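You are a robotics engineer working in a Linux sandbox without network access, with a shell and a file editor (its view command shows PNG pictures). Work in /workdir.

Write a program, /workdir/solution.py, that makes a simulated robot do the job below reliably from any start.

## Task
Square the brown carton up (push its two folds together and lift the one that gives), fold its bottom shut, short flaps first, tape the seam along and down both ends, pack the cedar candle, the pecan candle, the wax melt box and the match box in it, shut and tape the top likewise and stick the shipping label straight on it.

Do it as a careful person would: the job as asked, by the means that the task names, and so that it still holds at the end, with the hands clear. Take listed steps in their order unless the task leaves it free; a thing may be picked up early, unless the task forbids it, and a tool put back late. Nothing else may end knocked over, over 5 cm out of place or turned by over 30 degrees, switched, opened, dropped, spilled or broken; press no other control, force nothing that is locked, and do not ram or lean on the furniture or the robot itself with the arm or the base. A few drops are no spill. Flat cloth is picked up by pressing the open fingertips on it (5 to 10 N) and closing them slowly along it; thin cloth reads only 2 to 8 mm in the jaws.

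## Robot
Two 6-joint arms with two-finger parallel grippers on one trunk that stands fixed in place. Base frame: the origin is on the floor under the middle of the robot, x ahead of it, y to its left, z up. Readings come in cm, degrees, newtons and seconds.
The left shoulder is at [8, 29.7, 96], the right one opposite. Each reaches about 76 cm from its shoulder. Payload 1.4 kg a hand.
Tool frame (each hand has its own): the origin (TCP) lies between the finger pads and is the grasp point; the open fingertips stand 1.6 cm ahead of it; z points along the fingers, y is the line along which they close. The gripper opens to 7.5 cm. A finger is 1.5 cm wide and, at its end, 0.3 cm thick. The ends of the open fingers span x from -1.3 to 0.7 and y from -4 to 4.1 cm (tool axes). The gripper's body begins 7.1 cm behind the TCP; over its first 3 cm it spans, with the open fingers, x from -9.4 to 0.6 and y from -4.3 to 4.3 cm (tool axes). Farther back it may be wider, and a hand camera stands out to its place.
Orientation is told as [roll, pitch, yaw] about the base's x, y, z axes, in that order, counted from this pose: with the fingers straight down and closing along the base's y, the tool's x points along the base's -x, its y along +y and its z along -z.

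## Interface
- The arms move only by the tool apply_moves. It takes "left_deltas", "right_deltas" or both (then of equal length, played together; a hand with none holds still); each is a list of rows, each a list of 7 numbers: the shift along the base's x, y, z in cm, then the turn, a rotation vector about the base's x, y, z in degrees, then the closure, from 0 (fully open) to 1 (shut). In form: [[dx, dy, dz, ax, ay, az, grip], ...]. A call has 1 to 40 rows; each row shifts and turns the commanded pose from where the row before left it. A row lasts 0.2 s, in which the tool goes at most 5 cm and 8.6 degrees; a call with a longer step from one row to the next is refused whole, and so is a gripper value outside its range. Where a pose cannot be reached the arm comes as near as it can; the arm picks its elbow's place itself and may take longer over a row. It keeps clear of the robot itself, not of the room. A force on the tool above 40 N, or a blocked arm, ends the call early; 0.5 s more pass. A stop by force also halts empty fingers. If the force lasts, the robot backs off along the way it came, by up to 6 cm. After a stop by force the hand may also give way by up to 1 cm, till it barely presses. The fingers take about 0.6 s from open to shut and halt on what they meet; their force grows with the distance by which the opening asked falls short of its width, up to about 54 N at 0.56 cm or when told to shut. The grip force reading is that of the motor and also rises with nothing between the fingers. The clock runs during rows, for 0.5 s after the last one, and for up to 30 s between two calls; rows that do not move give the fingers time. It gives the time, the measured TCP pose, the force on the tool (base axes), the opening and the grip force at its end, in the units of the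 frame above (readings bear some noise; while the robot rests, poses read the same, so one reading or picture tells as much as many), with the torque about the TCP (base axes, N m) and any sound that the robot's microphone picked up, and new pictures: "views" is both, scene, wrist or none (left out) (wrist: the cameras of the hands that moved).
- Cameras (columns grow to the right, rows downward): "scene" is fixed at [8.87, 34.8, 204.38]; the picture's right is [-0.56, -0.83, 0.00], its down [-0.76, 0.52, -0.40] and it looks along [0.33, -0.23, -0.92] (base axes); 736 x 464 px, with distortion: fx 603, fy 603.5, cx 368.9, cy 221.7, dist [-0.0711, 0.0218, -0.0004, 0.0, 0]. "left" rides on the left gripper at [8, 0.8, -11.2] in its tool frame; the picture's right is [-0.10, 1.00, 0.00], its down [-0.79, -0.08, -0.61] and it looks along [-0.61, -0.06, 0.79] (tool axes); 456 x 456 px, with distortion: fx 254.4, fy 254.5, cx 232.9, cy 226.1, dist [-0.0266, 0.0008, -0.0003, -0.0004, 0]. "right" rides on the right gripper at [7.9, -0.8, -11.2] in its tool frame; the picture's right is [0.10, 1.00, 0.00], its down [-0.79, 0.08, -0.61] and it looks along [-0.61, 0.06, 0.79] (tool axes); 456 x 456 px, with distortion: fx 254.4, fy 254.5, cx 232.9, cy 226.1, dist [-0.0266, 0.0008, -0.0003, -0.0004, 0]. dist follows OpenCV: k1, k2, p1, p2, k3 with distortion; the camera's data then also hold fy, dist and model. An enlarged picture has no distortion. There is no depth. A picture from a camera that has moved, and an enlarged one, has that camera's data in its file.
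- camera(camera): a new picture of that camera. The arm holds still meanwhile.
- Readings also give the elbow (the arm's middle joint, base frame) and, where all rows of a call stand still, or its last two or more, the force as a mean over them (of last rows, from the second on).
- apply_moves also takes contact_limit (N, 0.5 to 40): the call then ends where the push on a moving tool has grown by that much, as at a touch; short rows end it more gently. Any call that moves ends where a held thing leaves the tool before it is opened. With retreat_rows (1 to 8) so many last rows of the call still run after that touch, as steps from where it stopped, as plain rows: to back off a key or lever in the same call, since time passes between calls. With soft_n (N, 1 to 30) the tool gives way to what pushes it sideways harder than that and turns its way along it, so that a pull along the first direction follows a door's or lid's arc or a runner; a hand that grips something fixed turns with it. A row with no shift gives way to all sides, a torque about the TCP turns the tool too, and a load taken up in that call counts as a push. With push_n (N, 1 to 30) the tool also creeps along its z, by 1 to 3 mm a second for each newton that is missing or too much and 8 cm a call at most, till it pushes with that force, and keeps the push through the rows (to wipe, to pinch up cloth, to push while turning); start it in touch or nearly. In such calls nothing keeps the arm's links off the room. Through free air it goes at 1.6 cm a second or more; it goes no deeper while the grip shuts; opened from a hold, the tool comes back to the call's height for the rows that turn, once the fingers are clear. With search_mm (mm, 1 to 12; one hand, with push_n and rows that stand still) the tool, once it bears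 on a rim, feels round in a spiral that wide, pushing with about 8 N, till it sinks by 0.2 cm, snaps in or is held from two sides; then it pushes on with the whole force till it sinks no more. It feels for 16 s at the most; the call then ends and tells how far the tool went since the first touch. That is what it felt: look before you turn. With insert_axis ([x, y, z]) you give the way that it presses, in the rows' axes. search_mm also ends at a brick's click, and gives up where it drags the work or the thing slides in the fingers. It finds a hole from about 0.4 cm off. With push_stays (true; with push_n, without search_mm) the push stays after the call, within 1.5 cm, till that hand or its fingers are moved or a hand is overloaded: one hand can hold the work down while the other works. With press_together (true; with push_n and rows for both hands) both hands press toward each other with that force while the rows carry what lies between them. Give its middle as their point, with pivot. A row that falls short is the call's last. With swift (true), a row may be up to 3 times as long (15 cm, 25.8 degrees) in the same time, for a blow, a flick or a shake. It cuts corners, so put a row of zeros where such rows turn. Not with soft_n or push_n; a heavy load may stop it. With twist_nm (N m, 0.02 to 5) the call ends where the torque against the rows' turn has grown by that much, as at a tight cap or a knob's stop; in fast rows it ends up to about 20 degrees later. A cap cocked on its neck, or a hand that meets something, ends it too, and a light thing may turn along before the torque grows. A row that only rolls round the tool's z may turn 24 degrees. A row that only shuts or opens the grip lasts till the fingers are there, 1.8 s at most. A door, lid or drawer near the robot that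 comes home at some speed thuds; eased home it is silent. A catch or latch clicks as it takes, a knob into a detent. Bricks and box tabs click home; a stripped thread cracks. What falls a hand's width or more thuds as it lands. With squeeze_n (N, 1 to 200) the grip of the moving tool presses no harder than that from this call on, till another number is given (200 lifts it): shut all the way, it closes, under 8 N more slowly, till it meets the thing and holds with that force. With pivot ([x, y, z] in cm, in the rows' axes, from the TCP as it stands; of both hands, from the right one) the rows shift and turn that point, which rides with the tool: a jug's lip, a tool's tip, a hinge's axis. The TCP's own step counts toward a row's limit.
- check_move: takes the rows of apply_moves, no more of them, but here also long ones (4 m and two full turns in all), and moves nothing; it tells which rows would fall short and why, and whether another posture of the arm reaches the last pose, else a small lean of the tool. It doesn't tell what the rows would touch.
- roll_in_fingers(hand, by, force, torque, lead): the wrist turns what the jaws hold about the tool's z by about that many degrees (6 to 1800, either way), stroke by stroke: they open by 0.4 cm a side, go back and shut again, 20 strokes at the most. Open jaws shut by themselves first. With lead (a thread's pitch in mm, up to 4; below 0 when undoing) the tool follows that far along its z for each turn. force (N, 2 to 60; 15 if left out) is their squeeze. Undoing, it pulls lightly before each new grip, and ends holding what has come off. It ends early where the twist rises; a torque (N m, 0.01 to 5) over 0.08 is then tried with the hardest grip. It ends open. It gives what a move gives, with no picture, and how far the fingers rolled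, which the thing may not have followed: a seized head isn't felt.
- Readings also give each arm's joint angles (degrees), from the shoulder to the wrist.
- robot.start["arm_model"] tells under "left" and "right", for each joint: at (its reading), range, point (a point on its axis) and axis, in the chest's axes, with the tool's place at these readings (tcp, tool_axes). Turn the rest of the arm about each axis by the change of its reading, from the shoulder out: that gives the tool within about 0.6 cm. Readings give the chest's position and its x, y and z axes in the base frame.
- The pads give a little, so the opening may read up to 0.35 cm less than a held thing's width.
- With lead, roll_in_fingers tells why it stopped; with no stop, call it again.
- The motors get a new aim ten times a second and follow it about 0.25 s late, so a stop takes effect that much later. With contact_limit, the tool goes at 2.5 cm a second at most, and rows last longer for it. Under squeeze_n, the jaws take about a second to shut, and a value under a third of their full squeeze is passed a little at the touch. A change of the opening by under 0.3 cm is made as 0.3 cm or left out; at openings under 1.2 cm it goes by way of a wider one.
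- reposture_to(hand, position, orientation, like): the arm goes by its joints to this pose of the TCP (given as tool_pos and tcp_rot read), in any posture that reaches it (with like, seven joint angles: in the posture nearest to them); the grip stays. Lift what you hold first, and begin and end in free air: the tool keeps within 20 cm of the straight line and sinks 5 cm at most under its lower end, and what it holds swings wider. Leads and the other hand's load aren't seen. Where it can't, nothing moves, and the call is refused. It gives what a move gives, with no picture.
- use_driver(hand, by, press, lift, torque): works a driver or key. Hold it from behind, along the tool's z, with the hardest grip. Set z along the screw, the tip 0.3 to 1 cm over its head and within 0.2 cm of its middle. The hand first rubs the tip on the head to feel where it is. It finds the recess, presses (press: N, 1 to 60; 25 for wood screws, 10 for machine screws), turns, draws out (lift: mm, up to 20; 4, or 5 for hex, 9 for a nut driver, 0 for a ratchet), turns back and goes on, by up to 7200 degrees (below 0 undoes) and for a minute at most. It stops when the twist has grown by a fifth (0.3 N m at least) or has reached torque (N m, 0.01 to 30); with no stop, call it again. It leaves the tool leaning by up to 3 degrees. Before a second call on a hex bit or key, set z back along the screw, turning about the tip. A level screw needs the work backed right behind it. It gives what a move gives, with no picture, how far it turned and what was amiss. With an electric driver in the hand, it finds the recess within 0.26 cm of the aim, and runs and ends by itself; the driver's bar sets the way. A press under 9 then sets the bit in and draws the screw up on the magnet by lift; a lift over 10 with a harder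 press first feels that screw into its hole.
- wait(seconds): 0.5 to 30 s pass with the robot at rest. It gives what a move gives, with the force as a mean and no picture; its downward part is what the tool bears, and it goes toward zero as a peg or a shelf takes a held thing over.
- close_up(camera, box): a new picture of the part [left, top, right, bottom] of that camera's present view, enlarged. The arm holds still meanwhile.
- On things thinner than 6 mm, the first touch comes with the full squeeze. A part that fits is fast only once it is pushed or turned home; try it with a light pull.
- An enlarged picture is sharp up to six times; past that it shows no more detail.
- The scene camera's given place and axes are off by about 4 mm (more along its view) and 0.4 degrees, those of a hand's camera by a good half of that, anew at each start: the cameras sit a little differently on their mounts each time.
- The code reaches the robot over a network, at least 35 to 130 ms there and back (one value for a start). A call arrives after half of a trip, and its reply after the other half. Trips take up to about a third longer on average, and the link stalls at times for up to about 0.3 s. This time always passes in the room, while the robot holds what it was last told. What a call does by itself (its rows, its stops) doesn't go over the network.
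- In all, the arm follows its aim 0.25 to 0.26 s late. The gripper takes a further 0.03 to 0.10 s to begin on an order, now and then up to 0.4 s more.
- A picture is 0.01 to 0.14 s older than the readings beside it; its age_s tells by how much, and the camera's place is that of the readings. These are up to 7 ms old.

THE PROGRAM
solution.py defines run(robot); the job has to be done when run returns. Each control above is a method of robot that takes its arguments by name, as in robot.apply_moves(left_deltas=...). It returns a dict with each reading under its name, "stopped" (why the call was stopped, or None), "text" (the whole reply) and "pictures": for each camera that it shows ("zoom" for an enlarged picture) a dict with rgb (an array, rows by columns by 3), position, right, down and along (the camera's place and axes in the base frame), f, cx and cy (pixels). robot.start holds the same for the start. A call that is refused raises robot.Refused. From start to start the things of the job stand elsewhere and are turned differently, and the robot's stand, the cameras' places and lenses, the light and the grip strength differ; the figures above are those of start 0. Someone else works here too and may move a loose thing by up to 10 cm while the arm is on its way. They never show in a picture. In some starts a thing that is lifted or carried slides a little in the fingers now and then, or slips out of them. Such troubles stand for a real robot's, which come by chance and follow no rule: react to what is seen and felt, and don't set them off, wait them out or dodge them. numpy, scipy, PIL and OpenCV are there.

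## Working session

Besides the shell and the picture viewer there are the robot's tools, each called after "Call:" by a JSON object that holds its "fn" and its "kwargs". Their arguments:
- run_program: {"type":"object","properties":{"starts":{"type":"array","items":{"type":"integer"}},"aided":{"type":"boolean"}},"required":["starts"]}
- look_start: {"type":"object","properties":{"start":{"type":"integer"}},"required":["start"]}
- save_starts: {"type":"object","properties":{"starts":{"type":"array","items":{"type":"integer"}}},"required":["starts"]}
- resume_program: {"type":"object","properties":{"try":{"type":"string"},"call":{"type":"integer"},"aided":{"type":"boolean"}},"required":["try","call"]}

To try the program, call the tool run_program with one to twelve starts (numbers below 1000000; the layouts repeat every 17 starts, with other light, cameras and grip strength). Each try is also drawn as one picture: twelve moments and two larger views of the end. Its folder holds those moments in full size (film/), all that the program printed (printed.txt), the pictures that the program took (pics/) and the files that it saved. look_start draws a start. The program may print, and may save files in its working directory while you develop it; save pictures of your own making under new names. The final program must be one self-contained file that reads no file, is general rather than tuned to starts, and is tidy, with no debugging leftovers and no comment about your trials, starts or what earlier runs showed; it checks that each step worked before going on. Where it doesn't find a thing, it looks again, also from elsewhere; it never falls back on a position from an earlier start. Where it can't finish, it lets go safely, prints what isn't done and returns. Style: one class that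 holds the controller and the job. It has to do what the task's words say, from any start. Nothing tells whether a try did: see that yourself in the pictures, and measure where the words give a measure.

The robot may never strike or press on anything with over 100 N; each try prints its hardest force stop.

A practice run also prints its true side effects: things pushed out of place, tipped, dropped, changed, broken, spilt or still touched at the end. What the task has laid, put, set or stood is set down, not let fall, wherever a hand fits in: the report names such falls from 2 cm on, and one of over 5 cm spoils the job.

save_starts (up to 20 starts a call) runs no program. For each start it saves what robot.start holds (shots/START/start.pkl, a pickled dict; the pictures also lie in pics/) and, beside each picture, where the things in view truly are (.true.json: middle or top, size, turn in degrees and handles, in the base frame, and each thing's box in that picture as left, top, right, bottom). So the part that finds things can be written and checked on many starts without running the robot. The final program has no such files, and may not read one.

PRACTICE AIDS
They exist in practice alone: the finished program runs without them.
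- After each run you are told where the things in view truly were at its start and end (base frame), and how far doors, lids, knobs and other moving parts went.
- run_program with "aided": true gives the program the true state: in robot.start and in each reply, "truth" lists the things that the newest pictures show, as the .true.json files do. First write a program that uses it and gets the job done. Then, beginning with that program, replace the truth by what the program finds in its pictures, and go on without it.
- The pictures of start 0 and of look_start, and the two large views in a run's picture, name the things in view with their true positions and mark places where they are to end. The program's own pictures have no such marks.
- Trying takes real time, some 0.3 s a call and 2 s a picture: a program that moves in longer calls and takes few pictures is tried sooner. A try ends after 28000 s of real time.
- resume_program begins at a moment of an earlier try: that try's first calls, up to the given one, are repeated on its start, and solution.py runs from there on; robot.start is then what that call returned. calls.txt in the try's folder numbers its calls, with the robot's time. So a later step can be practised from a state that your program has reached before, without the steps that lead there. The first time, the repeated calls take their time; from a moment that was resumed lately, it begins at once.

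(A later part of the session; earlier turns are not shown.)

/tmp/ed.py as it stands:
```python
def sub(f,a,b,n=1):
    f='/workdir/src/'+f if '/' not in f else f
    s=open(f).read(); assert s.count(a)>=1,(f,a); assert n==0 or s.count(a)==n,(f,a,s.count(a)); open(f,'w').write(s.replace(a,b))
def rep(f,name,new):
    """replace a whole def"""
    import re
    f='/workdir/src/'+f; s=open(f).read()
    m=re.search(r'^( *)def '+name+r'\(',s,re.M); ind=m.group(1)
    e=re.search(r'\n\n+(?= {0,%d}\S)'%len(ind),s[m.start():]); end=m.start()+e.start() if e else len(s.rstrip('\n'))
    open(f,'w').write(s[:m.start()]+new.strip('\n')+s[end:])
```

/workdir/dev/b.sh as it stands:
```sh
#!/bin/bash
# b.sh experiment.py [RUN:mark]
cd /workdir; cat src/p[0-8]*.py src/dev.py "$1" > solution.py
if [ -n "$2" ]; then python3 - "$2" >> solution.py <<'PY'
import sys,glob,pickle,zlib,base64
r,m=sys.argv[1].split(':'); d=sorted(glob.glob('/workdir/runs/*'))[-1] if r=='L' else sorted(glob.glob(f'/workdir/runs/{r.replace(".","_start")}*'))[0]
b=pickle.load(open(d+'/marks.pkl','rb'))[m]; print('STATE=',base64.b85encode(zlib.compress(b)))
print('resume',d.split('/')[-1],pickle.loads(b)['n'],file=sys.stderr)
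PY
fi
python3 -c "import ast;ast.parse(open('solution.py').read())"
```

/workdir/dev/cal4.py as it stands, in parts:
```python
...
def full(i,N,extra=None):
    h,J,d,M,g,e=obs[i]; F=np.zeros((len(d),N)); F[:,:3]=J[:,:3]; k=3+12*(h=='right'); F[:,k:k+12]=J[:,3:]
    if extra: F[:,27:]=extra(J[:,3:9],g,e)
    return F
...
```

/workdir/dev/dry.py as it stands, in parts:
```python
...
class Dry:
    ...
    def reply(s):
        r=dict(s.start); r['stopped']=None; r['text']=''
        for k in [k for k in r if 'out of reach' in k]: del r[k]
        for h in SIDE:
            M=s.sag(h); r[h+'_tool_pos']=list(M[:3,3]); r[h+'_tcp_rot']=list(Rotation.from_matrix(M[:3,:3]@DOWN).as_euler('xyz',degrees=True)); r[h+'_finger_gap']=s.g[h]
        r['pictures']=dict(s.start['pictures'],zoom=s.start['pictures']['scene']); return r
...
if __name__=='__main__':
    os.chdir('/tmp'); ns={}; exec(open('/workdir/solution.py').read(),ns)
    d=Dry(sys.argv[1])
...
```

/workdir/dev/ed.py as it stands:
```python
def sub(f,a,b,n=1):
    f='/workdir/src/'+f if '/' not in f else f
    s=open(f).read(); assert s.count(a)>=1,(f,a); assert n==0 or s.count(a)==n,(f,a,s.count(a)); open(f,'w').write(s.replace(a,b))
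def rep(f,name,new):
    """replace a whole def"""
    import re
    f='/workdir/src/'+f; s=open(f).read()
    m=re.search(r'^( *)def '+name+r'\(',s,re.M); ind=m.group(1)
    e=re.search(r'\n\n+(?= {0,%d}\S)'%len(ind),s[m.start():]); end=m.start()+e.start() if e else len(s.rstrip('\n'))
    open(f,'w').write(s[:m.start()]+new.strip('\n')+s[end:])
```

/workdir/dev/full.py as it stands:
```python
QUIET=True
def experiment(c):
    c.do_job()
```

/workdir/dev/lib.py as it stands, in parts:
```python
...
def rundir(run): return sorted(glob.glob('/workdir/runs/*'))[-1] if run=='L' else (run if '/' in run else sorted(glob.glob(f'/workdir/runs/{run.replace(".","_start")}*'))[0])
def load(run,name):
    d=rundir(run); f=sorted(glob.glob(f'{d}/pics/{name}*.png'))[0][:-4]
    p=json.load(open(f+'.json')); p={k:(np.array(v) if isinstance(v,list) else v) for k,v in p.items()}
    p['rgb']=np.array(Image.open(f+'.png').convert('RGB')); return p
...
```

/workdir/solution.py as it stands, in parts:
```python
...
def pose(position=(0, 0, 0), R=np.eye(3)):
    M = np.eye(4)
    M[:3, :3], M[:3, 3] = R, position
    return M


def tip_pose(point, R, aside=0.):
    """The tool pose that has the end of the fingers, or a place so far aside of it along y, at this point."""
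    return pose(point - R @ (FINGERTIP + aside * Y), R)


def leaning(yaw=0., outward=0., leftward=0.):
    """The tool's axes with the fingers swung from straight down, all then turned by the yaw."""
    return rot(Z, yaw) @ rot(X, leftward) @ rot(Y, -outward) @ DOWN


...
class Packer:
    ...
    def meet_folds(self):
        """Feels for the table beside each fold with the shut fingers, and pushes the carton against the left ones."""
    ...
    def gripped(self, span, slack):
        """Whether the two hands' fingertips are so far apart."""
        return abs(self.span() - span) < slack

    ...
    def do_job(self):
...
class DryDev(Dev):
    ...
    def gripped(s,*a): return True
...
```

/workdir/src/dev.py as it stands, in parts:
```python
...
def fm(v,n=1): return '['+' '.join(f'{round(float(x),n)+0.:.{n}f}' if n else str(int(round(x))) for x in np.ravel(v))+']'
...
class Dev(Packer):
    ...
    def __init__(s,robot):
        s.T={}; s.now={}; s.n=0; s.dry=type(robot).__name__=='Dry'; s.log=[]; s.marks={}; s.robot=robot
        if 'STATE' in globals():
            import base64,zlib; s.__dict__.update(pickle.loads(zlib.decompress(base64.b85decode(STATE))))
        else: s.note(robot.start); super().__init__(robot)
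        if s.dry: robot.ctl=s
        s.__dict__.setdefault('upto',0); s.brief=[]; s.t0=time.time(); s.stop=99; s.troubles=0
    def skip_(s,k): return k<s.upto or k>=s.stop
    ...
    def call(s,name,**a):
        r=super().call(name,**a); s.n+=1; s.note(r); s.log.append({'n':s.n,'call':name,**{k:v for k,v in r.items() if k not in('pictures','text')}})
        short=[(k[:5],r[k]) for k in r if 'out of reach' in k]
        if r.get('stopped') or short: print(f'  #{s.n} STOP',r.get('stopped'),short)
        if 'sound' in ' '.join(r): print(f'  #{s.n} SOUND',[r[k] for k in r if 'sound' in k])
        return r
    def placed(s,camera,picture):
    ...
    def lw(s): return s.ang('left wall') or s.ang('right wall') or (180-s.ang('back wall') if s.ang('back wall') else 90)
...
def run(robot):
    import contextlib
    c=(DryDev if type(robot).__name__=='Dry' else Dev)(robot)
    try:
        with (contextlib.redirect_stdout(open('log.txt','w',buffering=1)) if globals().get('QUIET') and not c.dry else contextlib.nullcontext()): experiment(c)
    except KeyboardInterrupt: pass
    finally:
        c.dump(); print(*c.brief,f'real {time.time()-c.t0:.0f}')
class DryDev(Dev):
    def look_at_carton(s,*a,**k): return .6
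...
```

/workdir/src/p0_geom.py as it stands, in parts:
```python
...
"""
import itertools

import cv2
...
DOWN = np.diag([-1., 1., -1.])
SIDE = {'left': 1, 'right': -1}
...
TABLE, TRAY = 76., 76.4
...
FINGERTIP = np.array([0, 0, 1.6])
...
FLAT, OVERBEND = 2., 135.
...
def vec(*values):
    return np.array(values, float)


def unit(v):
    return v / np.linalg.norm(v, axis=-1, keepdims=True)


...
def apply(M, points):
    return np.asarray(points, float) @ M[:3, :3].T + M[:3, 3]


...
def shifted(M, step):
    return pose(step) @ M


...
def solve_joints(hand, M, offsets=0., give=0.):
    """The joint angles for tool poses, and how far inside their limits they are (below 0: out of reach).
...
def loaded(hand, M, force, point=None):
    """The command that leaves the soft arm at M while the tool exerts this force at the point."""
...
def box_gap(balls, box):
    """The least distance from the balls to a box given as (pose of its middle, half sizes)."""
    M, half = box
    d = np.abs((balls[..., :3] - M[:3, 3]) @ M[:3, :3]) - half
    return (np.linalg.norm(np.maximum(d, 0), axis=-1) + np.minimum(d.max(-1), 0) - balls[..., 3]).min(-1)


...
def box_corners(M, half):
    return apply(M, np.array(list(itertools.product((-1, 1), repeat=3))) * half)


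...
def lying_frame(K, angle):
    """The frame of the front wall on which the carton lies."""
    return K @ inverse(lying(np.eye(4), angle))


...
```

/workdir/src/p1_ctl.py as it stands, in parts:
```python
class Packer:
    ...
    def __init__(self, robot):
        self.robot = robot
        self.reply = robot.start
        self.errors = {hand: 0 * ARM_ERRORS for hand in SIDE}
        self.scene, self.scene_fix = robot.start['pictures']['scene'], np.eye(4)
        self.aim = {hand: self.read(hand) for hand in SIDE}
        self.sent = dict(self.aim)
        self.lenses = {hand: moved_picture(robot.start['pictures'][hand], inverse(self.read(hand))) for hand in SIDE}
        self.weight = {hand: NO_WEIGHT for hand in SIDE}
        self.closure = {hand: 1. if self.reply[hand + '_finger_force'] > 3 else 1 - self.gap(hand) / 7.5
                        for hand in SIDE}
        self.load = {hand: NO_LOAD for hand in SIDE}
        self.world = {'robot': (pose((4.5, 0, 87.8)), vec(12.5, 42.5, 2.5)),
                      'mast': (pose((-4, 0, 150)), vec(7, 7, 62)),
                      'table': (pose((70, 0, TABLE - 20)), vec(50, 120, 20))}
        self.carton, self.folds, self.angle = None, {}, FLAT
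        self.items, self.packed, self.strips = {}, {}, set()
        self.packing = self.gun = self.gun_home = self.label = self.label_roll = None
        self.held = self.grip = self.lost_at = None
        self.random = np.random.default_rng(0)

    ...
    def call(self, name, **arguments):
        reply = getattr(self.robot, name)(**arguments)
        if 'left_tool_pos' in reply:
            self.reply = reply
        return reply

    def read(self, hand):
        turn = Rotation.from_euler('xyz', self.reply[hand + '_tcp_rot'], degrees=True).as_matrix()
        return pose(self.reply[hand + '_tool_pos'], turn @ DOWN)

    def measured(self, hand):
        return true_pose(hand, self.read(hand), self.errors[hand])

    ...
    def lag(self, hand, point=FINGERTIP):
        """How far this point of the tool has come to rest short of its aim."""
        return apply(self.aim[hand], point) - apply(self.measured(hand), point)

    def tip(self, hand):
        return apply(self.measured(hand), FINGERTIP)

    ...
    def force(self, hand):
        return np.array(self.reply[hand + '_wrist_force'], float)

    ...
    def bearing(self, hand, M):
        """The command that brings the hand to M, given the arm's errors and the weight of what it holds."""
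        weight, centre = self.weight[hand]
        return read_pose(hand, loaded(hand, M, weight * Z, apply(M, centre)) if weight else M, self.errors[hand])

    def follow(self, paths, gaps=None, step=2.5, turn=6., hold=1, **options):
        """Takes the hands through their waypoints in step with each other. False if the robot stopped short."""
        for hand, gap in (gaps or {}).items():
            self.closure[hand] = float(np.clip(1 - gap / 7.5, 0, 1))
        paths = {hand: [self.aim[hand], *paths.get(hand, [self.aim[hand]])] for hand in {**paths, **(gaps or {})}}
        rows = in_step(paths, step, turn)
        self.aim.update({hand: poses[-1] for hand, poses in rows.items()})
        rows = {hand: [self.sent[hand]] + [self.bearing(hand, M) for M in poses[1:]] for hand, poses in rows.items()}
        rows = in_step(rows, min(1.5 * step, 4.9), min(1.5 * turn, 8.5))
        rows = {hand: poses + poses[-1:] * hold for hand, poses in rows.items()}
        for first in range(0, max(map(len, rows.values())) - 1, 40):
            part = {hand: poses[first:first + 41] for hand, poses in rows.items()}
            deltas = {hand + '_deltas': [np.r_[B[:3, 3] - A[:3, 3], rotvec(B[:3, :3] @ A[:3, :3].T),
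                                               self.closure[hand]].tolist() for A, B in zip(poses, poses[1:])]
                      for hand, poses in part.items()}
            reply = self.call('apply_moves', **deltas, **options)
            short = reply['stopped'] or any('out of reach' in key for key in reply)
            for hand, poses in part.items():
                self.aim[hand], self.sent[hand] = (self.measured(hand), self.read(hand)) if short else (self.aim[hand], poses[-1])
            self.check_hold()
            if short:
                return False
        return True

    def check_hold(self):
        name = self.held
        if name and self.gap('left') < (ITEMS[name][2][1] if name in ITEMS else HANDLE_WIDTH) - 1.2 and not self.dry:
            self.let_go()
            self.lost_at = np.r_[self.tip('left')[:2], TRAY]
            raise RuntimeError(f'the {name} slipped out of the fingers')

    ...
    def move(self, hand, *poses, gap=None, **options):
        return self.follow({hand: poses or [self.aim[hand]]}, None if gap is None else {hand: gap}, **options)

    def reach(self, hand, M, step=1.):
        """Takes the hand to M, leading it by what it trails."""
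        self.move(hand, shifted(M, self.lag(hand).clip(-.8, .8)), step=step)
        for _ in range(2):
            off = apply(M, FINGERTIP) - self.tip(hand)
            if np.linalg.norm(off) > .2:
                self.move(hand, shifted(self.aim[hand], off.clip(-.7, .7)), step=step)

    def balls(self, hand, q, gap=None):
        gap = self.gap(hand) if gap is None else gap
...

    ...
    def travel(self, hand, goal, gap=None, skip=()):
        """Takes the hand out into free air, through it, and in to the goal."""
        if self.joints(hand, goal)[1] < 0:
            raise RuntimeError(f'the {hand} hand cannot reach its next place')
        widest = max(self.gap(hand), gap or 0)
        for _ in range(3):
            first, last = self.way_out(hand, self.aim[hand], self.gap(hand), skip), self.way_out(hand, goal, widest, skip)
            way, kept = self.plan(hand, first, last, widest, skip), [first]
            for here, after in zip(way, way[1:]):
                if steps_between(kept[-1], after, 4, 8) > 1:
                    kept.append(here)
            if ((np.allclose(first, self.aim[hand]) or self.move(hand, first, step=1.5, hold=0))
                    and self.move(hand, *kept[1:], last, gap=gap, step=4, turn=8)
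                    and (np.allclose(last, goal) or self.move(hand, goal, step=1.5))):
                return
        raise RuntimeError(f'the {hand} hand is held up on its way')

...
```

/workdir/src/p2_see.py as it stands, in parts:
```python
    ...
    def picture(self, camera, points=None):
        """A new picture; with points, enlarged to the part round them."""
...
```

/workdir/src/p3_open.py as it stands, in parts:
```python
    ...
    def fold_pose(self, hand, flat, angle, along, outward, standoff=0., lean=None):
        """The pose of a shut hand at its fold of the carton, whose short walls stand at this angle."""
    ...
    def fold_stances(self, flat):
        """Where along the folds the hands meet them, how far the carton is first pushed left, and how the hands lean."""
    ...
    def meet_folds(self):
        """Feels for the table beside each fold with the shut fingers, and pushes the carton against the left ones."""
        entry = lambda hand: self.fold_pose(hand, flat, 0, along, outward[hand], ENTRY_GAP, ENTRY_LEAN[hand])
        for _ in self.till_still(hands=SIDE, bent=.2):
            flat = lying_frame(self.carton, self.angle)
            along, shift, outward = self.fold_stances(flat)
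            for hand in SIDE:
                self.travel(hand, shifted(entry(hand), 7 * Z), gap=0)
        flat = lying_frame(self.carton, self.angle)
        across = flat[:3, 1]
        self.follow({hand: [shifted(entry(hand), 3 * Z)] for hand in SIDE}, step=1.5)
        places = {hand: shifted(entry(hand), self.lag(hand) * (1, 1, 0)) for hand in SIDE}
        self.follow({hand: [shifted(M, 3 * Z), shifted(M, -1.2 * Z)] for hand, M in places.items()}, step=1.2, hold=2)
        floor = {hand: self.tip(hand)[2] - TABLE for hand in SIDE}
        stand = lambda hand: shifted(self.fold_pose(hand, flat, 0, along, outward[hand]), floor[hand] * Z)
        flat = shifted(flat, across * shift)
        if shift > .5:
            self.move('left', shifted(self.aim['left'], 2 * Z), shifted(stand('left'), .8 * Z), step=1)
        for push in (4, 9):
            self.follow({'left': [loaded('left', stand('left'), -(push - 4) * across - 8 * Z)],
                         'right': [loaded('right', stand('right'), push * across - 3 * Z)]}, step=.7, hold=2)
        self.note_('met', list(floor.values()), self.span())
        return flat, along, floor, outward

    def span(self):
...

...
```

```bash
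cd /workdir && python3 - <<'E'
import pickle
T=pickle.load(open('dev/T1.pkl','rb'))
for n,t in T.items():
    if 'carton' in n: print(n[13:],{k:v for k,v in t.items() if k in('centre','size','pivot')})
E
cat dev/e14.py | head -30; for r in 012 013 014 015 016; do echo == $r; head -c 1500 runs/${r}_*/printed.txt | cut -c1-170 | head -12; done
```

```text
 {'centre': [36.5, 2.2, 76.2], 'size': [21.0, 10.1, 0.4]}
inside {'size': [19.8, 13.3]}
back wall {'centre': [36.5, -12.3, 77.1], 'pivot': [36.5, -22.8, 76.9]}
back bottom flap {'centre': [27.7, -12.3, 77.1], 'pivot': [31.4, -12.3, 77.1]}
back top flap {'centre': [45.3, -12.3, 77.1], 'pivot': [41.6, -12.3, 77.1]}
front bottom flap {'centre': [27.7, 2.2, 76.2], 'pivot': [31.4, 2.2, 76.2]}
left bottom flap {'centre': [28.1, 5.5, 76.8], 'pivot': [31.8, 5.5, 76.8]}
left wall {'centre': [36.5, 5.5, 76.8], 'pivot': [36.5, -1.8, 76.9]}
front top flap {'centre': [45.3, 2.2, 76.2], 'pivot': [41.6, 2.2, 76.2]}
left top flap {'centre': [44.9, 5.5, 76.8], 'pivot': [41.2, 5.5, 76.8]}
right bottom flap {'centre': [28.1, -15.6, 76.4], 'pivot': [31.8, -15.6, 76.4]}
def experiment(c):
    c.truth_world(c.find_start()); F=c.flat()
    c.world['carton']=(F@pose((0,-7.2,.6)),vec(12.4,17.8,.6))
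    P=lambda so,lean: c.fold_pose('right',F,0,-2.5,10,so,lean)
    L=c.fold_pose('left',F,0,-2.5,10,.3,-25)
    c.travel('left',shifted(L,6*Z),gap=0); c.travel('right',shifted(P(.6,-15),6*Z),gap=0)
    c.follow({'left':[shifted(L,-1.2*Z)],'right':[shifted(P(.6,-15),-.8*Z)]},step=1.2)
    def look(t):
        p=c.call('close_up',camera='right',box=[130,130,330,330]); c.say(t,extra=fm(c.reply['right_tcp_rot'])+c.state())
    look('down')
    for push,press in ((0,2),(2,2),(4,2),(6,2),(9,2)):
        c.move('right',loaded('right',shifted(P(-.5,0),.7*Z),push*F[:3,1]-press*Z),step=.7,hold=2); look(push)
== 012
#2 touch |l tip[47.1 14.7 76 ] r[-27 -5 1] F[-0 1 5] g0.0 |r tip[45.5 -23.2 75.9] r[0 -6 -2] F[-2 -0 10] g0.0
0.03922427838733711 -0.14232503518739748
#3 F3 |l tip[46.9 14.7 76 ] r[-27 -5 0] F[0 4 10] g0.0 |r tip[45.5 -21 75.9] r[2 -6 -2] F[-1 -2 -1] g0.0
     bbf=0 brown[46.3, 4.4, 76.2]y-93t0 btf=0 bw=178 fbf=0 ftf=0 lbf=0 ltf=0 lw=2
#6 F6 |l tip[46.9 14.5 76 ] r[-27 -5 0] F[-2 7 10] g0.0 |r tip[45.5 -20.9 76 ] r[2 -5 -2] F[0 -4 1] g0.0
     bbf=0 brown[46.3, 4.4, 76.2]y-93t0 btf=0 bw=178 fbf=0 ftf=0 lbf=0 ltf=0 lw=2
#8 F6 |l tip[46.9 14.5 76 ] r[-27 -5 0] F[-1 6 10] g0.0 |r tip[45.1 -20.9 76.5] r[2 -5 -2] F[1 -4 -1] g0.0
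     bbf=0 brown[46.2, 4.4, 76.3]y-93t1 btf=0 bw=178 fbf=0 ftf=0 lbf=0 ltf=0 lw=2
#10 F10 |l tip[46.9 14.4 76.1] r[-27 -5 0] F[2 11 10] g0.0 |r tip[45 -20.7 76.7] r[2 -4 -2] F[-1 -9 -2] g0.0
     bbf=0 brown[46.1, 4.4, 76.4]y-93t1 btf=0 bw=178 fbf=0 ftf=0 lbf=0 ltf=0 lw=2
#12 F15 |l tip[46.9 14.2 76.1] r[-27 -5 0] F[-1 13 8] g0.0 |r tip[45 -20.6 76.7] r[2 -4 -2] F[1 -14 -0] g0.0
     bbf=0 brown[46.1, 4.4, 76.4]y-93t1 btf=0 bw=178 fbf=0 ftf=0 lbf=0 ltf=0 lw=2
== 013
#7 F12 |l tip[46.9 14.3 76.1] r[-27 -5 0] F[-0 12 11] g0.0 |r tip[45.3 -20.3 78.9] r[2 -5 -2] F[-1 -10 -1] g0.0
     bbf=-0 brown[46.3, 4.4, 76.3]y-93t1 btf=0 bw=168 fbf=0 ftf=0 lbf=-0 ltf=0 lw=12
#10 th30 |l tip[46.6 13.5 76.2] r[-27 -5 0] F[-1 5 0] g0.0 |r tip[44.5 -21.3 81.4] r[0 -10 -2] F[0 -4 -1] g0.0
     bbf=-0 brown[45.7, 3.5, 77.6]y-94t7 btf=0 bw=174 fbf=0 ftf=0 lbf=-0 ltf=0 lw=6
#12 th60 |l tip[46.3 11.7 76.2] r[-24 -4 1] F[-3 8 -2] g0.0 |r tip[44.6 -21.7 87 ] r[-4 -10 -1] F[-0 -9 0] g0.0
     bbf=-0 brown[45.6, 2.1, 79.2]y-93t17 btf=0 bw=174 fbf=0 ftf=0 lbf=-0 ltf=0 lw=6
#14 back |l tip[46.8 14 76.1] r[-26 -5 0] F[0 -0 0] g0.0 |r tip[45.4 -21.4 79.9] r[-0 -13 -2] F[-0 1 0] g0.0
     bbf=0 brown[46.0, 3.3, 76.2]y-93t0 btf=0 bw=178 fbf=0 ftf=0 lbf=0 ltf=0 lw=2
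#16 th90 |l tip[46.8 2.7 79 ] r[-39 -6 0] F[0 0 1] g0.0 |r tip[45.2 -15.4 89.3] r[4 -12 -2] F[-2 -0 -0] g0.0
     bbf=0 brown[45.8, 0.8, 76.2]y-92t0 btf=0 bw=178 fbf=0 ftf=0 lbf=0 ltf=0 lw=2
#18 back |l tip[46.7 10.5 77 ] r[-29 -5 0] F[3 -2 1] g0.0 |r tip[45.2 -20 85.6] r[0 -12 -2] F[2 1 0] g0.0
     bbf=0 brown[46.2, 5.0, 76.2]y-92t0 btf=0 bw=178 fbf=0 ftf=0 lbf=0 ltf=0 lw=2
== 014
#7 F16 |l tip[46.9 14.2 76.1] r[-27 -5 0] F[0 15 10] g0.0 |r tip[45.2 -20.3 78.6] r[3 -5 -2] F[0 -12 -0] g0.0
     bbf=-0 brown[46.2, 4.4, 76.2]y-93t0 btf=-0 bw=168 fbf=0 ftf=0 lbf=0 ltf=0 lw=12
#10 th30 |l tip[46.9 14.3 76.1] r[-27 -5 0] F[-0 12 10] g0.0 |r tip[45 -19.3 81.8] r[-2 -5 -2] F[0 -13 2] g0.0
     bbf=-0 brown[46.1, 4.4, 76.2]y-93t0 btf=-0 bw=155 fbf=0 ftf=0 lbf=0 ltf=0 lw=25
#12 th45 |l tip[47 14.3 76.1] r[-27 -5 0] F[-1 9 4] g0.0 |r tip[45.1 -17.4 85.4] r[-7 -7 -1] F[-1 -10 4] g0.0
     bbf=-0 brown[46.1, 4.3, 76.2]y-93t0 btf=-0 bw=138 ftf=0 lbf=0 ltf=0 lw=42 rbf=-0
#14 th60 |l tip[46.5 12.8 76.3] r[-27 -5 0] F[-2 9 -1] g0.0 |r tip[45.6 -16.1 88.1] r[-10 -9 0] F[-2 -7 5] g0.0
     bbf=-0 brown[45.9, 2.7, 76.3]y-92t1 btf=-0 bw=121 fbf=0 ftf=0 lbf=0 ltf=0 lw=59 rbf=-0
#16 th75 |l tip[46.3 9.1 76.8] r[-27 -5 0] F[-2 6 -1] g0.0 |r tip[45.9 -15.3 90.1] r[-13 -12 1] F[-5 -5 5] g0.0
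     bbf=-0 brown[45.7, -1.1, 76.5]y-91t2 btf=-0 bw=98 ftf=0 lbf=0 ltf=0 lw=82 rbf=-0 rw=82
#18 th90 |l tip[46.5 4.6 77.2] r[-36 -5 0] F[1 2 0] g0.0 |r tip[45.4 -15 89.5] r[-17 -11 2] F[-3 -5 -0] g0.0
     bbf=-0 brown[45.4, -5.6, 76.8]y-94t3 btf=-0 bw=76 ftf=0 lbf=0 ltf=2 lw=104 rbf=-0 rw=104
== 015
#1 free |l tip[36.1 26.9 99.9] r[1 -35 -30] F[0 -1 -2] g3.4 |r tip[35.6 -27.7 100.1] r[1 -26 -1] F[0 1 -1] g0.0
     K[45. -8.6 82.6] x[0.06 0.99 0.14] z[1. -0.06 -0.01] bw=117 lw=63 rw=63
  STOP None [('left ', 'row 22 (row 22: joint 4 at its end (1 is at the shoulder); short by 0.7 cm and 0.0 degrees)')]
#4 pre |l tip[31.3 -1.6 94.3] r[85 5 -139] F[0 2 2] g3.4
#5 at |l tip[35.2 -10.2 90.6] r[85 5 -139] F[-1 1 2] g3.4
     K[45.3 -9.5 82.2] x[0.08 0.97 0.21] z[1. -0.09 0.01] bw=128 lw=52 rw=52
#7 grip |l tip[35.3 -10.2 90.6] r[85 5 -139] F[-0 2 2] g0.0
#8 mid |l tip[43.8 -7.2 105.6] r[54 -27 -128] F[-1 1 -1] g0.0
     K[45.3 -9.8 81.6] x[0.06 0.98 0.18] z[1. -0.06 -0. ] bw=128 ltf=1 lw=52
  STOP None [('left ', "row 8 (row 8: the arm can't take that pose from this posture; short by 0.8 cm and 3.0 degrees)")]
#10 end |l tip[51.2 -4.8 103.9] r[19 -43 -105] F[-0 -1 -0] g0.0
     K[45.4 -9.4 81.7] x[0.03 0.98 0.21] z[1. -0.04 0.03] bw=128 ltf=1 lw=52
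== 016
#1 shift |l tip[45.7 -1.8 76.9] r[-56 -3 2] F[-2 2 -0] g0.0 |r tip[44.9 -17 87.8] r[-18 -10 1] F[3 1 0] g0.0
     K[45. -8.2 84.3] x[0.06 0.95 -0.29] z[1. -0.07 -0.01] bw=57 ltf=1 lw=123
#4 hold |l tip[45.7 -1.7 76.9] r[-55 -2 2] F[-2 5 -0] g0.0 |r tip[44.2 -15.7 86.5] r[-17 -9 -1] F[-2 -7 3] g0.0
     K[44.6 -8.6 83.2] x[0.08 0.98 -0.17] z[1. -0.08 0.02] bw=45 ltf=2 lw=135 rw=135
#6 left off |l tip[35.7 25.2 98 ] r[-4 -18 -19] F[-0 -2 -0] g0.0 |r tip[44.4 -13.1 86.1] r[-11 -9 -2] F[-2 -2 1] g0.0
     K[43.2 -2.9 83. ] x[-0.02 0.98 -0.19] z[1. 0.02 0.04] bw=65 ltf=1 lw=115 rw=115
#8 th140 |r tip[44.2 -11 83 ] r[1 -8 -5] F[2 2 1] g0.0
     K[43.1 0.2 82.3] x[-0.02 0.97 -0.25] z[1. 0.02 0. ] bw=55 lw=125 rw=125
#10 th155 |r tip[44.2 -9.8 81 ] r[10 -9 -6] F[-0 -1 1] g0.0
     K[43.2 2.3 83.1] x[-0.03 0.99 -0.12] z[1. 0.03 -0.01] bw=75 rw=105
#12 th170 |r tip[44.5 -9.3 78 ] r[10 -9 -6] F[-0 -1 2] g0.0
     K[43.2 3.5 83.2] x[-0.03 0.99 -0.11] z[1. 0.03 -0.01] bw=76 rw=104
```

```bash
cd /workdir && python3 - <<'E'
exec(open('/workdir/dev/ed.py').read())
sub('p1_ctl.py',"""            short = reply['stopped'] or any('out of reach' in key for key in reply)
            for hand, poses in part.items():
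                self.aim[hand], self.sent[hand] = (self.measured(hand), self.read(hand)) if short else (self.aim[hand], poses[-1])
            self.check_hold()
            if short:
                return False
        return True
""","""            short = {key.split()[0]: int(re.search(r'\\d+', text).group()) for key, text in reply.items() if 'out of reach' in key}
            for hand, poses in part.items():
                self.sent[hand] = self.read(hand) if reply['stopped'] else poses[min(short.values(), default=-1) - (hand in short)]
                if reply['stopped'] or short:
                    self.aim[hand] = self.measured(hand)
                    self.unsure.add(hand)
            self.check_hold()
            if reply['stopped'] or short:
                return False
        return True

    def settle(self, hand):
        \"\"\"After a call that ended early the commanded pose is known only roughly: sets it anew, in free air.\"\"\"
        if hand in self.unsure:
            M = self.sent[hand]
            turn = Rotation.from_matrix(M[:3, :3] @ DOWN).as_euler('xyz', degrees=True)
            with contextlib.suppress(self.robot.Refused):
                if not self.call('reposture_to', hand=hand, position=M[:3, 3].tolist(), orientation=turn.tolist())['stopped']:
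                    self.unsure.remove(hand)
        return True
""")
sub('p1_ctl.py',"        self.sent = dict(self.aim)\n","        self.sent, self.unsure = dict(self.aim), set()\n")
sub('p1_ctl.py',"""            if ((np.allclose(first, self.aim[hand]) or self.move(hand, first, step=1.5, hold=0))
""","""            if ((np.allclose(first, self.aim[hand]) or self.move(hand, first, step=1.5, hold=0)) and self.settle(hand)
""")
sub('p0_geom.py',"import itertools\n","import contextlib\nimport itertools\nimport re\n")
sub('dev.py',"s.__dict__.setdefault('upto',0);","s.__dict__.setdefault('upto',0); s.__dict__.setdefault('unsure',set());")
sub('dev.py',"""        if 'sound' in ' '.join(r): print(f'  #{s.n} SOUND',[r[k] for k in r if 'sound' in k])
""","""        for k in r:
            if k=='heard' or 'leant' in k: print(f'  #{s.n} NOTE',k,str(r[k])[:60]); s.brief.append(f"#{s.n}:{k[:16] if k!='heard' else str(r[k])[:12]}")
        if r.get('stopped') or short: s.brief.append(f"#{s.n}:"+str(r.get('stopped') or short[0][1]).split(': ')[1][4:34])
""")
sub('dev.py',"print(f'  #{s.n} STOP',r.get('stopped'),short)","print(f'  #{s.n} STOP',(r.get('stopped') or '')[8:85],short or '')")
sub('dev.py',"        r=super().call(name,**a); s.n+=1;","        try: r=super().call(name,**a)\n        except s.robot.Refused as e: print('REFUSED',name,e); s.n+=1; raise\n        s.n+=1;")
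sub('p3_open.py',"shifted(M, -1.2 * Z)] for hand, M in places.items()}, step=1.2, hold=2)","shifted(M, -1.2 * Z)] for hand, M in places.items()}, step=.45, hold=2)")
E
cat > dev/g3.py <<'E'
def experiment(c):
    c.verbose=False
    # left outward, left lean, right outward, right lean, right height (None: on the table)
    for V in ((20,-27,10,0,None),(0,-27,10,0,None),(0,-40,10,-10,None),(0,-27,0,30,.6),(0,-40,10,30,.5),(20,-40,10,30,.5),(0,-27,10,20,None)):
        lo,ll,ro,rl,rh=V
        flat=lying_frame(c.carton,FLAT); ac=flat[:3,1]
        Lp=lambda so=0: c.fold_pose('left',flat,0,0,lo,so,ll); Rp=lambda so=0: c.fold_pose('right',flat,0,0,ro,so,rl)
        c.travel('left',shifted(Lp(.7),3*Z),gap=0); c.travel('right',shifted(Rp(1.2),3*Z),gap=0)
        c.follow({'left':[shifted(Lp(.7),-1.2*Z)],'right':[shifted(Rp(1.2),-1.2*Z)]},step=.45,hold=2)
        fl={h:c.tip(h)[2]-TABLE for h in SIDE}
        if rh: c.reach('right',shifted(Rp(1.2),(fl['right']+rh)*Z))
        o=f'{V} fl{fm(list(fl.values()))}'
        for F,lift in ((4,0),(9,0),(10,2.2),(17,2.2),(24,2.2),(24,5)):
            l=shifted(Lp(),fl['left']*Z); r=shifted(Rp(),(fl['right']+(rh or 0)+lift)*Z); d=F*unit(apply(l,FINGERTIP)-apply(r,FINGERTIP))
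            ok=c.follow({'left':[loaded('left',l,-d*(1,1,0)-6*Z)],'right':[loaded('right',r,d)]},step=.6,turn=2,hold=3)
            c.picture('scene',box_corners(c.carton,(20,20,12))); t=c.now.get('brown carton',{})
            o+=f" | F{c.force('left')@ac:.0f} z{c.tip('left')[2]-TABLE-fl['left']:.1f},{c.tip('right')[2]-TABLE-fl['right']:.1f} s{c.span():.1f} w{c.lw():.0f} t{t.get('tilt')}"
            if c.lw()>8 or not ok: break
        print(o)
        c.follow({'left':[loaded('left',shifted(Lp(),fl['left']*Z),-4*ac-4*Z)],'right':[loaded('right',shifted(Rp(),(fl['right']+.5)*Z),4*ac)]},step=1)
        c.follow({'left':[shifted(Lp(1),Z),shifted(Lp(1),5*Z)],'right':[shifted(Rp(1.5),Z),shifted(Rp(1.5),5*Z)]},step=1)
        c.look_at_carton(doubt=3,bent=.2)
    c.unsure={'left','right'}
    for h in SIDE:
        t=c.reply['t']; a=c.tip(h); c.settle(h); print(h,c.unsure,round(c.reply['t']-t,1),fm(c.tip(h)-a),fm(c.lag(h))); c.move(h,shifted(c.aim[h],3*Z)); print(fm(c.lag(h)))
E
dev/b.sh dev/g3.py 072.4:s2
```

```text
resume 072_start4 40
```

Call:
{"fn": "resume_program", "kwargs": {"try": "072_start4", "call": 40, "aided": true}}

```text
start 4: the program crashed; ended at 210 s after 80 calls; force stops 0; side effects: order tray was pushed out of place; picture: runs/073_start4/film.png
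truly, at the start (base frame, cm): cedar candle middle [57.5, 39.5, 78.3], turned -90.0 degrees; brown carton inside top [44.7, 12.0, 83.6], turned -99.0 degrees; pecan candle middle [49.7, 30.5, 78.3], turned -90.0 degrees; wax melt box middle [57.7, 30.5, 77.8], turned -90.0 degrees; match box middle [49.5, 39.6, 77.5], turned -90.0 degrees; shipping label middle [48.6, -24.2, 83.5], turned -85.0 degrees; brown carton back bottom flap middle [38.1, -1.6, 77.1], turned to 0.0 degrees (shut 90.0, open 0.0); brown carton back wall middle [46.7, -3.0, 77.1], turned to 178.0 degrees (shut 90.0, open 0.0); brown carton front bottom flap middle [40.4, 12.7, 76.2], turned to 0.0 degrees (shut 90.0, open 0.0); brown carton left bottom flap middle [41.3, 15.8, 76.8], turned to 0.0 degrees (shut 90.0, open 0.0); brown carton left wall middle [49.6, 14.5, 76.8], turned to 2.0 degrees (shut 90.0, open 0.0); brown carton back top flap middle [55.4, -4.4, 77.1], turned to 0.0 degrees (shut 90.0, open 0.0); red tape gun middle [47.0, 54.2, 78.9], turned 1.0 degrees; label feeder middle [51.2, -24.0, 79.7], turned -85.0 degrees; teal t-shirt middle [44.1, 73.9, 79.1], its own corners (two of the hem, then the upper outer ends) [[40.9, 72.8, 76.9], [43.5, 72.1, 76.1], [49.9, 65.3, 76.1], [41.4, 83.9, 76.2]], the middle of its top edge [48.5, 75.6, 76.2], 21% lying open; brown carton front top flap middle [57.7, 9.9, 76.2], turned to 0.0 degrees (shut 90.0, open 0.0)
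truly, at the end (base frame, cm): brown carton middle [50.7, 26.1, 76.2], turned -98.0 degrees; cedar candle middle [59.4, 49.6, 78.3], turned -96.0 degrees; brown carton inside top [46.3, 26.6, 83.6], turned -98.0 degrees; pecan candle middle [50.5, 41.3, 78.3], turned -96.0 degrees; wax melt box middle [58.7, 40.7, 77.8], turned -96.0 degrees; match box middle [51.4, 50.5, 77.5], turned -96.0 degrees; shipping label middle [48.6, -24.2, 83.5], turned -85.0 degrees; brown carton left wall middle [51.1, 29.3, 76.8], turned to 2.0 degrees (shut 90.0, open 0.0); brown carton left bottom flap middle [42.8, 30.4, 76.8], turned to 0.1 degrees (shut 90.0, open 0.0); brown carton left top flap middle [59.4, 28.2, 76.8], turned to 0.0 degrees (shut 90.0, open 0.0); brown carton front bottom flap middle [42.0, 27.2, 76.2], turned to 0.1 degrees (shut 90.0, open 0.0); brown carton front top flap middle [59.4, 24.9, 76.2], turned to 0.1 degrees (shut 90.0, open 0.0); order tray middle [55.0, 45.8, 76.6], turned -96.0 degrees; label feeder middle [51.2, -24.0, 79.7], turned -85.0 degrees; brown carton right wall middle [48.4, 8.4, 76.4], turned to 2.0 degrees (shut 90.0, open 0.0); brown carton back wall middle [48.8, 11.7, 77.1], turned to 178.0 degrees (shut 90.0, open 0.0)
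truly, parts that move: brown carton back bottom flap turns from 90 (shut) to 0 (open) degrees: 0 at the start, 0 to 0.1 on the way, 0.1 at the end; brown carton back wall turns from 90 (shut) to 0 (open) degrees: 178 at the start, 161.7 to 178 on the way, 178 at the end; brown carton front bottom flap turns from 90 (shut) to 0 (open) degrees: 0 at the start, 0 to 0.1 on the way, 0.1 at the end; brown carton left bottom flap turns from 90 (shut) to 0 (open) degrees: 0 at the start, 0 to 0.1 on the way, 0.1 at the end; brown carton left wall turns from 90 (shut) to 0 (open) degrees: 2 at the start, 2 to 18.3 on the way, 2 at the end; brown carton back top flap turns from 90 (shut) to 0 (open) degrees: 0 at the start, 0 to 0.1 on the way, 0.1 at the end; brown carton front top flap turns from 90 (shut) to 0 (open) degrees: 0 at the start, 0 to 0.1 on the way, 0.1 at the end; brown carton left top flap turns from 90 (shut) to 0 (open) degrees: 0 at the start, 0 to 0 on the way, 0 at the end
(20, -27, 10, 0, None) fl[0.3 -0.2] | F4 z-0.0,0.5 s35.5 w2 t0 | F10 z0.0,0.5 s35.0 w2 t0 | F10 z0.0,1.4 s34.9 w2 t1 | F16 z0.0,1.7 s34.4 w2 t2 | F21 z0.0,1.8 s33.8 w2 t2 | F21 z0.0,4.6 s33.4 w18 t0
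(0, -27, 10, 0, None) fl[0.2 -0.2] | F5 z-0.0,0.6 s35.5 w6 t0 | F9 z0.0,0.7 s35.0 w6 t0 | F9 z0.0,1.4 s34.8 w9 t0
(0, -40, 10, -10, None) fl[1.7 -0.1] | F3 z-0.4,0.6 s34.3 w5 t0 | F2 z-0.3,0.8 s30.0 w3 t1 | F3 z-0.2,1.4 s29.4 w2 t2 | F0 z1.0,2.8 s21.1 w2 t4 | F-1 z2.5,4.3 s13.2 w3 t6 | F-0 z2.9,7.1 s11.5 w2 t0
(0, -27, 0, 30, 0.6) fl[1.1 -0.2] | F3 z0.0,1.6 s34.0 w2 t0 | F3 z0.1,2.8 s28.8 w2 t0 | F1 z0.2,4.0 s28.4 w2 t0 | F1 z0.8,6.0 s21.6 w2 t0 | F0 z2.4,8.0 s15.6 w2 t0 | F1 z2.4,9.8 s16.5 w2 t0
real 245
Traceback (most recent call last):
  File "solution.py", line 2333, in run
    with (contextlib.redirect_stdout(open('log.txt','w',buffering=1)) if globals().get('QUIET') and not c.dry else contextlib.nullcontext()): experiment(c)
                                                                                                                                              ~~~~~~~~~~^^^
  File "solution.py", line 2370, in experiment
    c.travel('left',shifted(Lp(.7),3*Z),gap=0); c.travel('right',shifted(Rp(1.2),3*Z),gap=0)
    ~~~~~~~~^^^^^^^^^^^^^^^^^^^^^^^^^^^^^^^^^^
  File "solution.py", line 1027, in travel
    raise RuntimeError(f'the {hand} hand cannot reach its next place')
RuntimeError: the left hand cannot reach its next place
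```

```bash
cd /workdir && cat > dev/t.py <<'E'
exec(open('/workdir/dev/lib.py').read())
st=pickle.loads(pickle.load(open(rundir('072.1')+'/marks.pkl','rb'))['s2']); c=Dev.__new__(Dev); c.__dict__.update(st)
flat=lying_frame(c.carton,FLAT); al,sh,ow=c.fold_stances(flat); print(al,sh,ow)
for o in (0,10,20,30):
  for a in (-2.5,0,2.5):
    M=c.fold_pose('left',flat,0,a,o); row=[]
    for F in (vec(0,0,0),vec(0,0,-5.5),vec(0,0,-8),vec(0,-26,-6)):
        q=solve_joints('left',c.bearing('left',loaded('left',M,F)))[0]; B=c.balls('left',q,0); g=box_gap(B[:,None],c.world['robot']); row.append(f'{g.min():.1f}#{g.argmin()}{fm(B[g.argmin()],0)}')
    print(o,a,*row,{k[:9]:round(float(box_gap(c.balls('left',solve_joints('left',M)[0],0),b)),1) for k,b in c.world.items() if k[:8] in('item pec','item wax','tray')})
E
python3 dev/t.py
```

```text
<reach the folds: [-2 0] -0.2> -2.5 0.5 {'left': 30, 'right': 10}
0 -2.5 6.9#47[26 20 88 2] 6.6#47[25 21 87 2] 6.4#47[25 21 87 2] 7.6#47[26 16 89 2] {'item wax ': 2.6, 'item peca': -0.2, 'tray': 0.7}
0 0 9.4#47[28 20 88 2] 9.1#47[28 21 87 2] 8.9#47[28 21 87 2] 9.8#47[29 16 89 2] {'item wax ': 1.4, 'item peca': -0.4, 'tray': 0.6}
0 2.5 11.9#47[31 20 88 2] 11.5#47[30 21 87 2] 11.4#47[30 21 86 2] 11.9#47[31 16 89 2] {'item wax ': 1.2, 'item peca': -0.4, 'tray': 0.6}
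10 -2.5 4.7#47[23 20 86 2] 3.9#47[23 20 86 2] 3.6#47[22 20 86 2] 5.0#47[24 16 88 2] {'item wax ': 4.5, 'item peca': 0.1, 'tray': 0.6}
10 0 7.2#47[26 20 86 2] 6.4#47[25 20 86 2] 6.0#47[25 20 85 2] 7.1#47[26 16 88 2] {'item wax ': 2.9, 'item peca': -0.1, 'tray': 0.6}
10 2.5 9.7#47[28 20 86 2] 8.9#47[28 20 86 2] 8.5#47[27 20 85 2] 9.3#47[28 15 88 2] {'item wax ': 2.4, 'item peca': -0.2, 'tray': 0.5}
20 -2.5 2.9#47[22 19 84 2] 1.8#47[20 19 84 2] 1.3#47[20 20 84 2] 2.6#47[21 15 87 2] {'item wax ': 6.4, 'item peca': 0.6, 'tray': 0.6}
20 0 5.3#47[24 19 84 2] 4.2#47[23 19 84 2] 3.7#47[22 20 84 2] 4.7#47[23 15 87 2] {'item wax ': 4.6, 'item peca': 0.1, 'tray': 0.5}
20 2.5 7.8#47[27 19 84 2] 6.6#47[25 19 84 2] 6.1#47[25 20 84 2] 6.8#47[26 15 87 2] {'item wax ': 3.6, 'item peca': -0.1, 'tray': 0.5}
30 -2.5 2.5#47[20 18 82 2] 1.9#47[18 18 82 2] 1.8#47[18 19 82 2] 0.6#47[19 14 85 2] {'item wax ': 8.2, 'item peca': 1.4, 'tray': 0.7}
30 0 4.6#47[23 18 82 2] 3.4#47[21 18 82 2] 2.9#47[20 19 82 2] 2.6#47[21 14 85 2] {'item wax ': 6.3, 'item peca': 0.4, 'tray': 0.5}
30 2.5 6.8#47[25 18 82 2] 5.4#47[23 18 82 2] 4.8#47[22 19 82 2] 4.7#47[23 14 85 2] {'item wax ': 4.9, 'item peca': -0.0, 'tray': 0.5}
```

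```bash
cd /workdir && python3 - <<'E'
exec(open('/workdir/dev/ed.py').read())
sub('p1_ctl.py',"(pose((4.5, 0, 87.8)), vec(12.5, 42.5, 2.5))","(pose((5.5, 0, 75.3)), vec(13.5, 42.5, 15))")
E
cat > dev/g3.py <<'E'
def experiment(c):
    c.verbose=False
    import io
    with contextlib.redirect_stdout(io.StringIO()): c.stop=2; c.do_job()
    for rl in (0,12,-12):
        flat,along,fl,ow=c.meet_folds(); ac=flat[:3,1]
        Lp=lambda so=0: c.fold_pose('left',flat,0,along,ow['left'],so); Rp=lambda so=0,rl=rl: c.fold_pose('right',flat,0,along,ow['right'],so,rl)
        o=f'{rl} {along} {list(ow.values())} fl{fm(list(fl.values()))}'
        if c.gripped(36,1.3):
          for F,lift in ((9,0),(10,2.2),(16,2.2),(16,5),(22,5),(22,7),(22,3),(26,6)):
            l=shifted(Lp(),fl['left']*Z); r=shifted(Rp(),(fl['right']+lift)*Z); d=F*unit(apply(l,FINGERTIP)-apply(r,FINGERTIP))
            ok=c.follow({'left':[loaded('left',l,-d*(1,1,0)-6*Z)],'right':[loaded('right',r,d-3*Z*(lift==0))]},step=.6,turn=2,hold=1)
            c.picture('scene',box_corners(c.carton,(20,20,12))); t=c.now.get('brown carton',{})
            o+=f" |F{c.force('left')@ac:.0f} z{c.tip('right')[2]-TABLE-fl['right']:.1f} s{c.span():.1f} w{c.lw():.1f}"
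            if c.lw()>8 or not ok or c.span()<32: break
        print(o)
        c.follow({'left':[loaded('left',shifted(Lp(),fl['left']*Z),-4*ac-4*Z)],'right':[loaded('right',shifted(Rp(),(fl['right']+.5)*Z),4*ac)]},step=1)
        c.follow({'left':[shifted(Lp(.3),Z),shifted(Lp(.3),6*Z)],'right':[shifted(Rp(1,-10),Z),shifted(Rp(1,-10),6*Z)]},step=1)
        P=lambda h: tip_pose(apply(flat,(0,-8,h)),leaning(0,15))
        c.move('right',P(6),P(2),step=2); c.move('right',loaded('right',P(1),-6*Z),step=.5); c.move('right',P(8))
        c.look_at_carton(doubt=3,bent=.2)
    c.unsure={'left','right'}
    for h in SIDE:
        t=c.reply['t']; a=c.tip(h); c.settle(h); print(h,c.unsure,round(c.reply['t']-t,1),fm(c.tip(h)-a),fm(c.lag(h)),end=' '); c.move(h,shifted(c.aim[h],3*Z)); print(fm(c.lag(h)))
E
dev/b.sh dev/full.py; cp solution.py /tmp/full.py; sed -i "s#exec(open('/workdir/solution.py').read(),ns)#exec(open(os.environ.get('SOL','/workdir/solution.py')).read(),ns)#; s/1.5 if k in(\"robot\",\"mast\")/-.5 if k=='robot' else 1.5 if k=='mast'/" dev/dry.py
cat > dev/dall.sh <<'E'
#!/bin/bash
cp /workdir/solution.py /tmp/full.py
export OMP_NUM_THREADS=1 OPENBLAS_NUM_THREADS=1 SOL=/tmp/full.py
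echo ${@:-$(seq 0 16)} | tr ' ' '\n' | xargs -P2 -I{} sh -c 'python3 /workdir/dev/dry.py {} -v > /tmp/d{}.txt 2>&1'
E
chmod +x dev/dall.sh; (nohup dev/dall.sh > /dev/null 2>&1 &) ; sleep 1; dev/b.sh dev/g3.py
```

```text
(no output)
```

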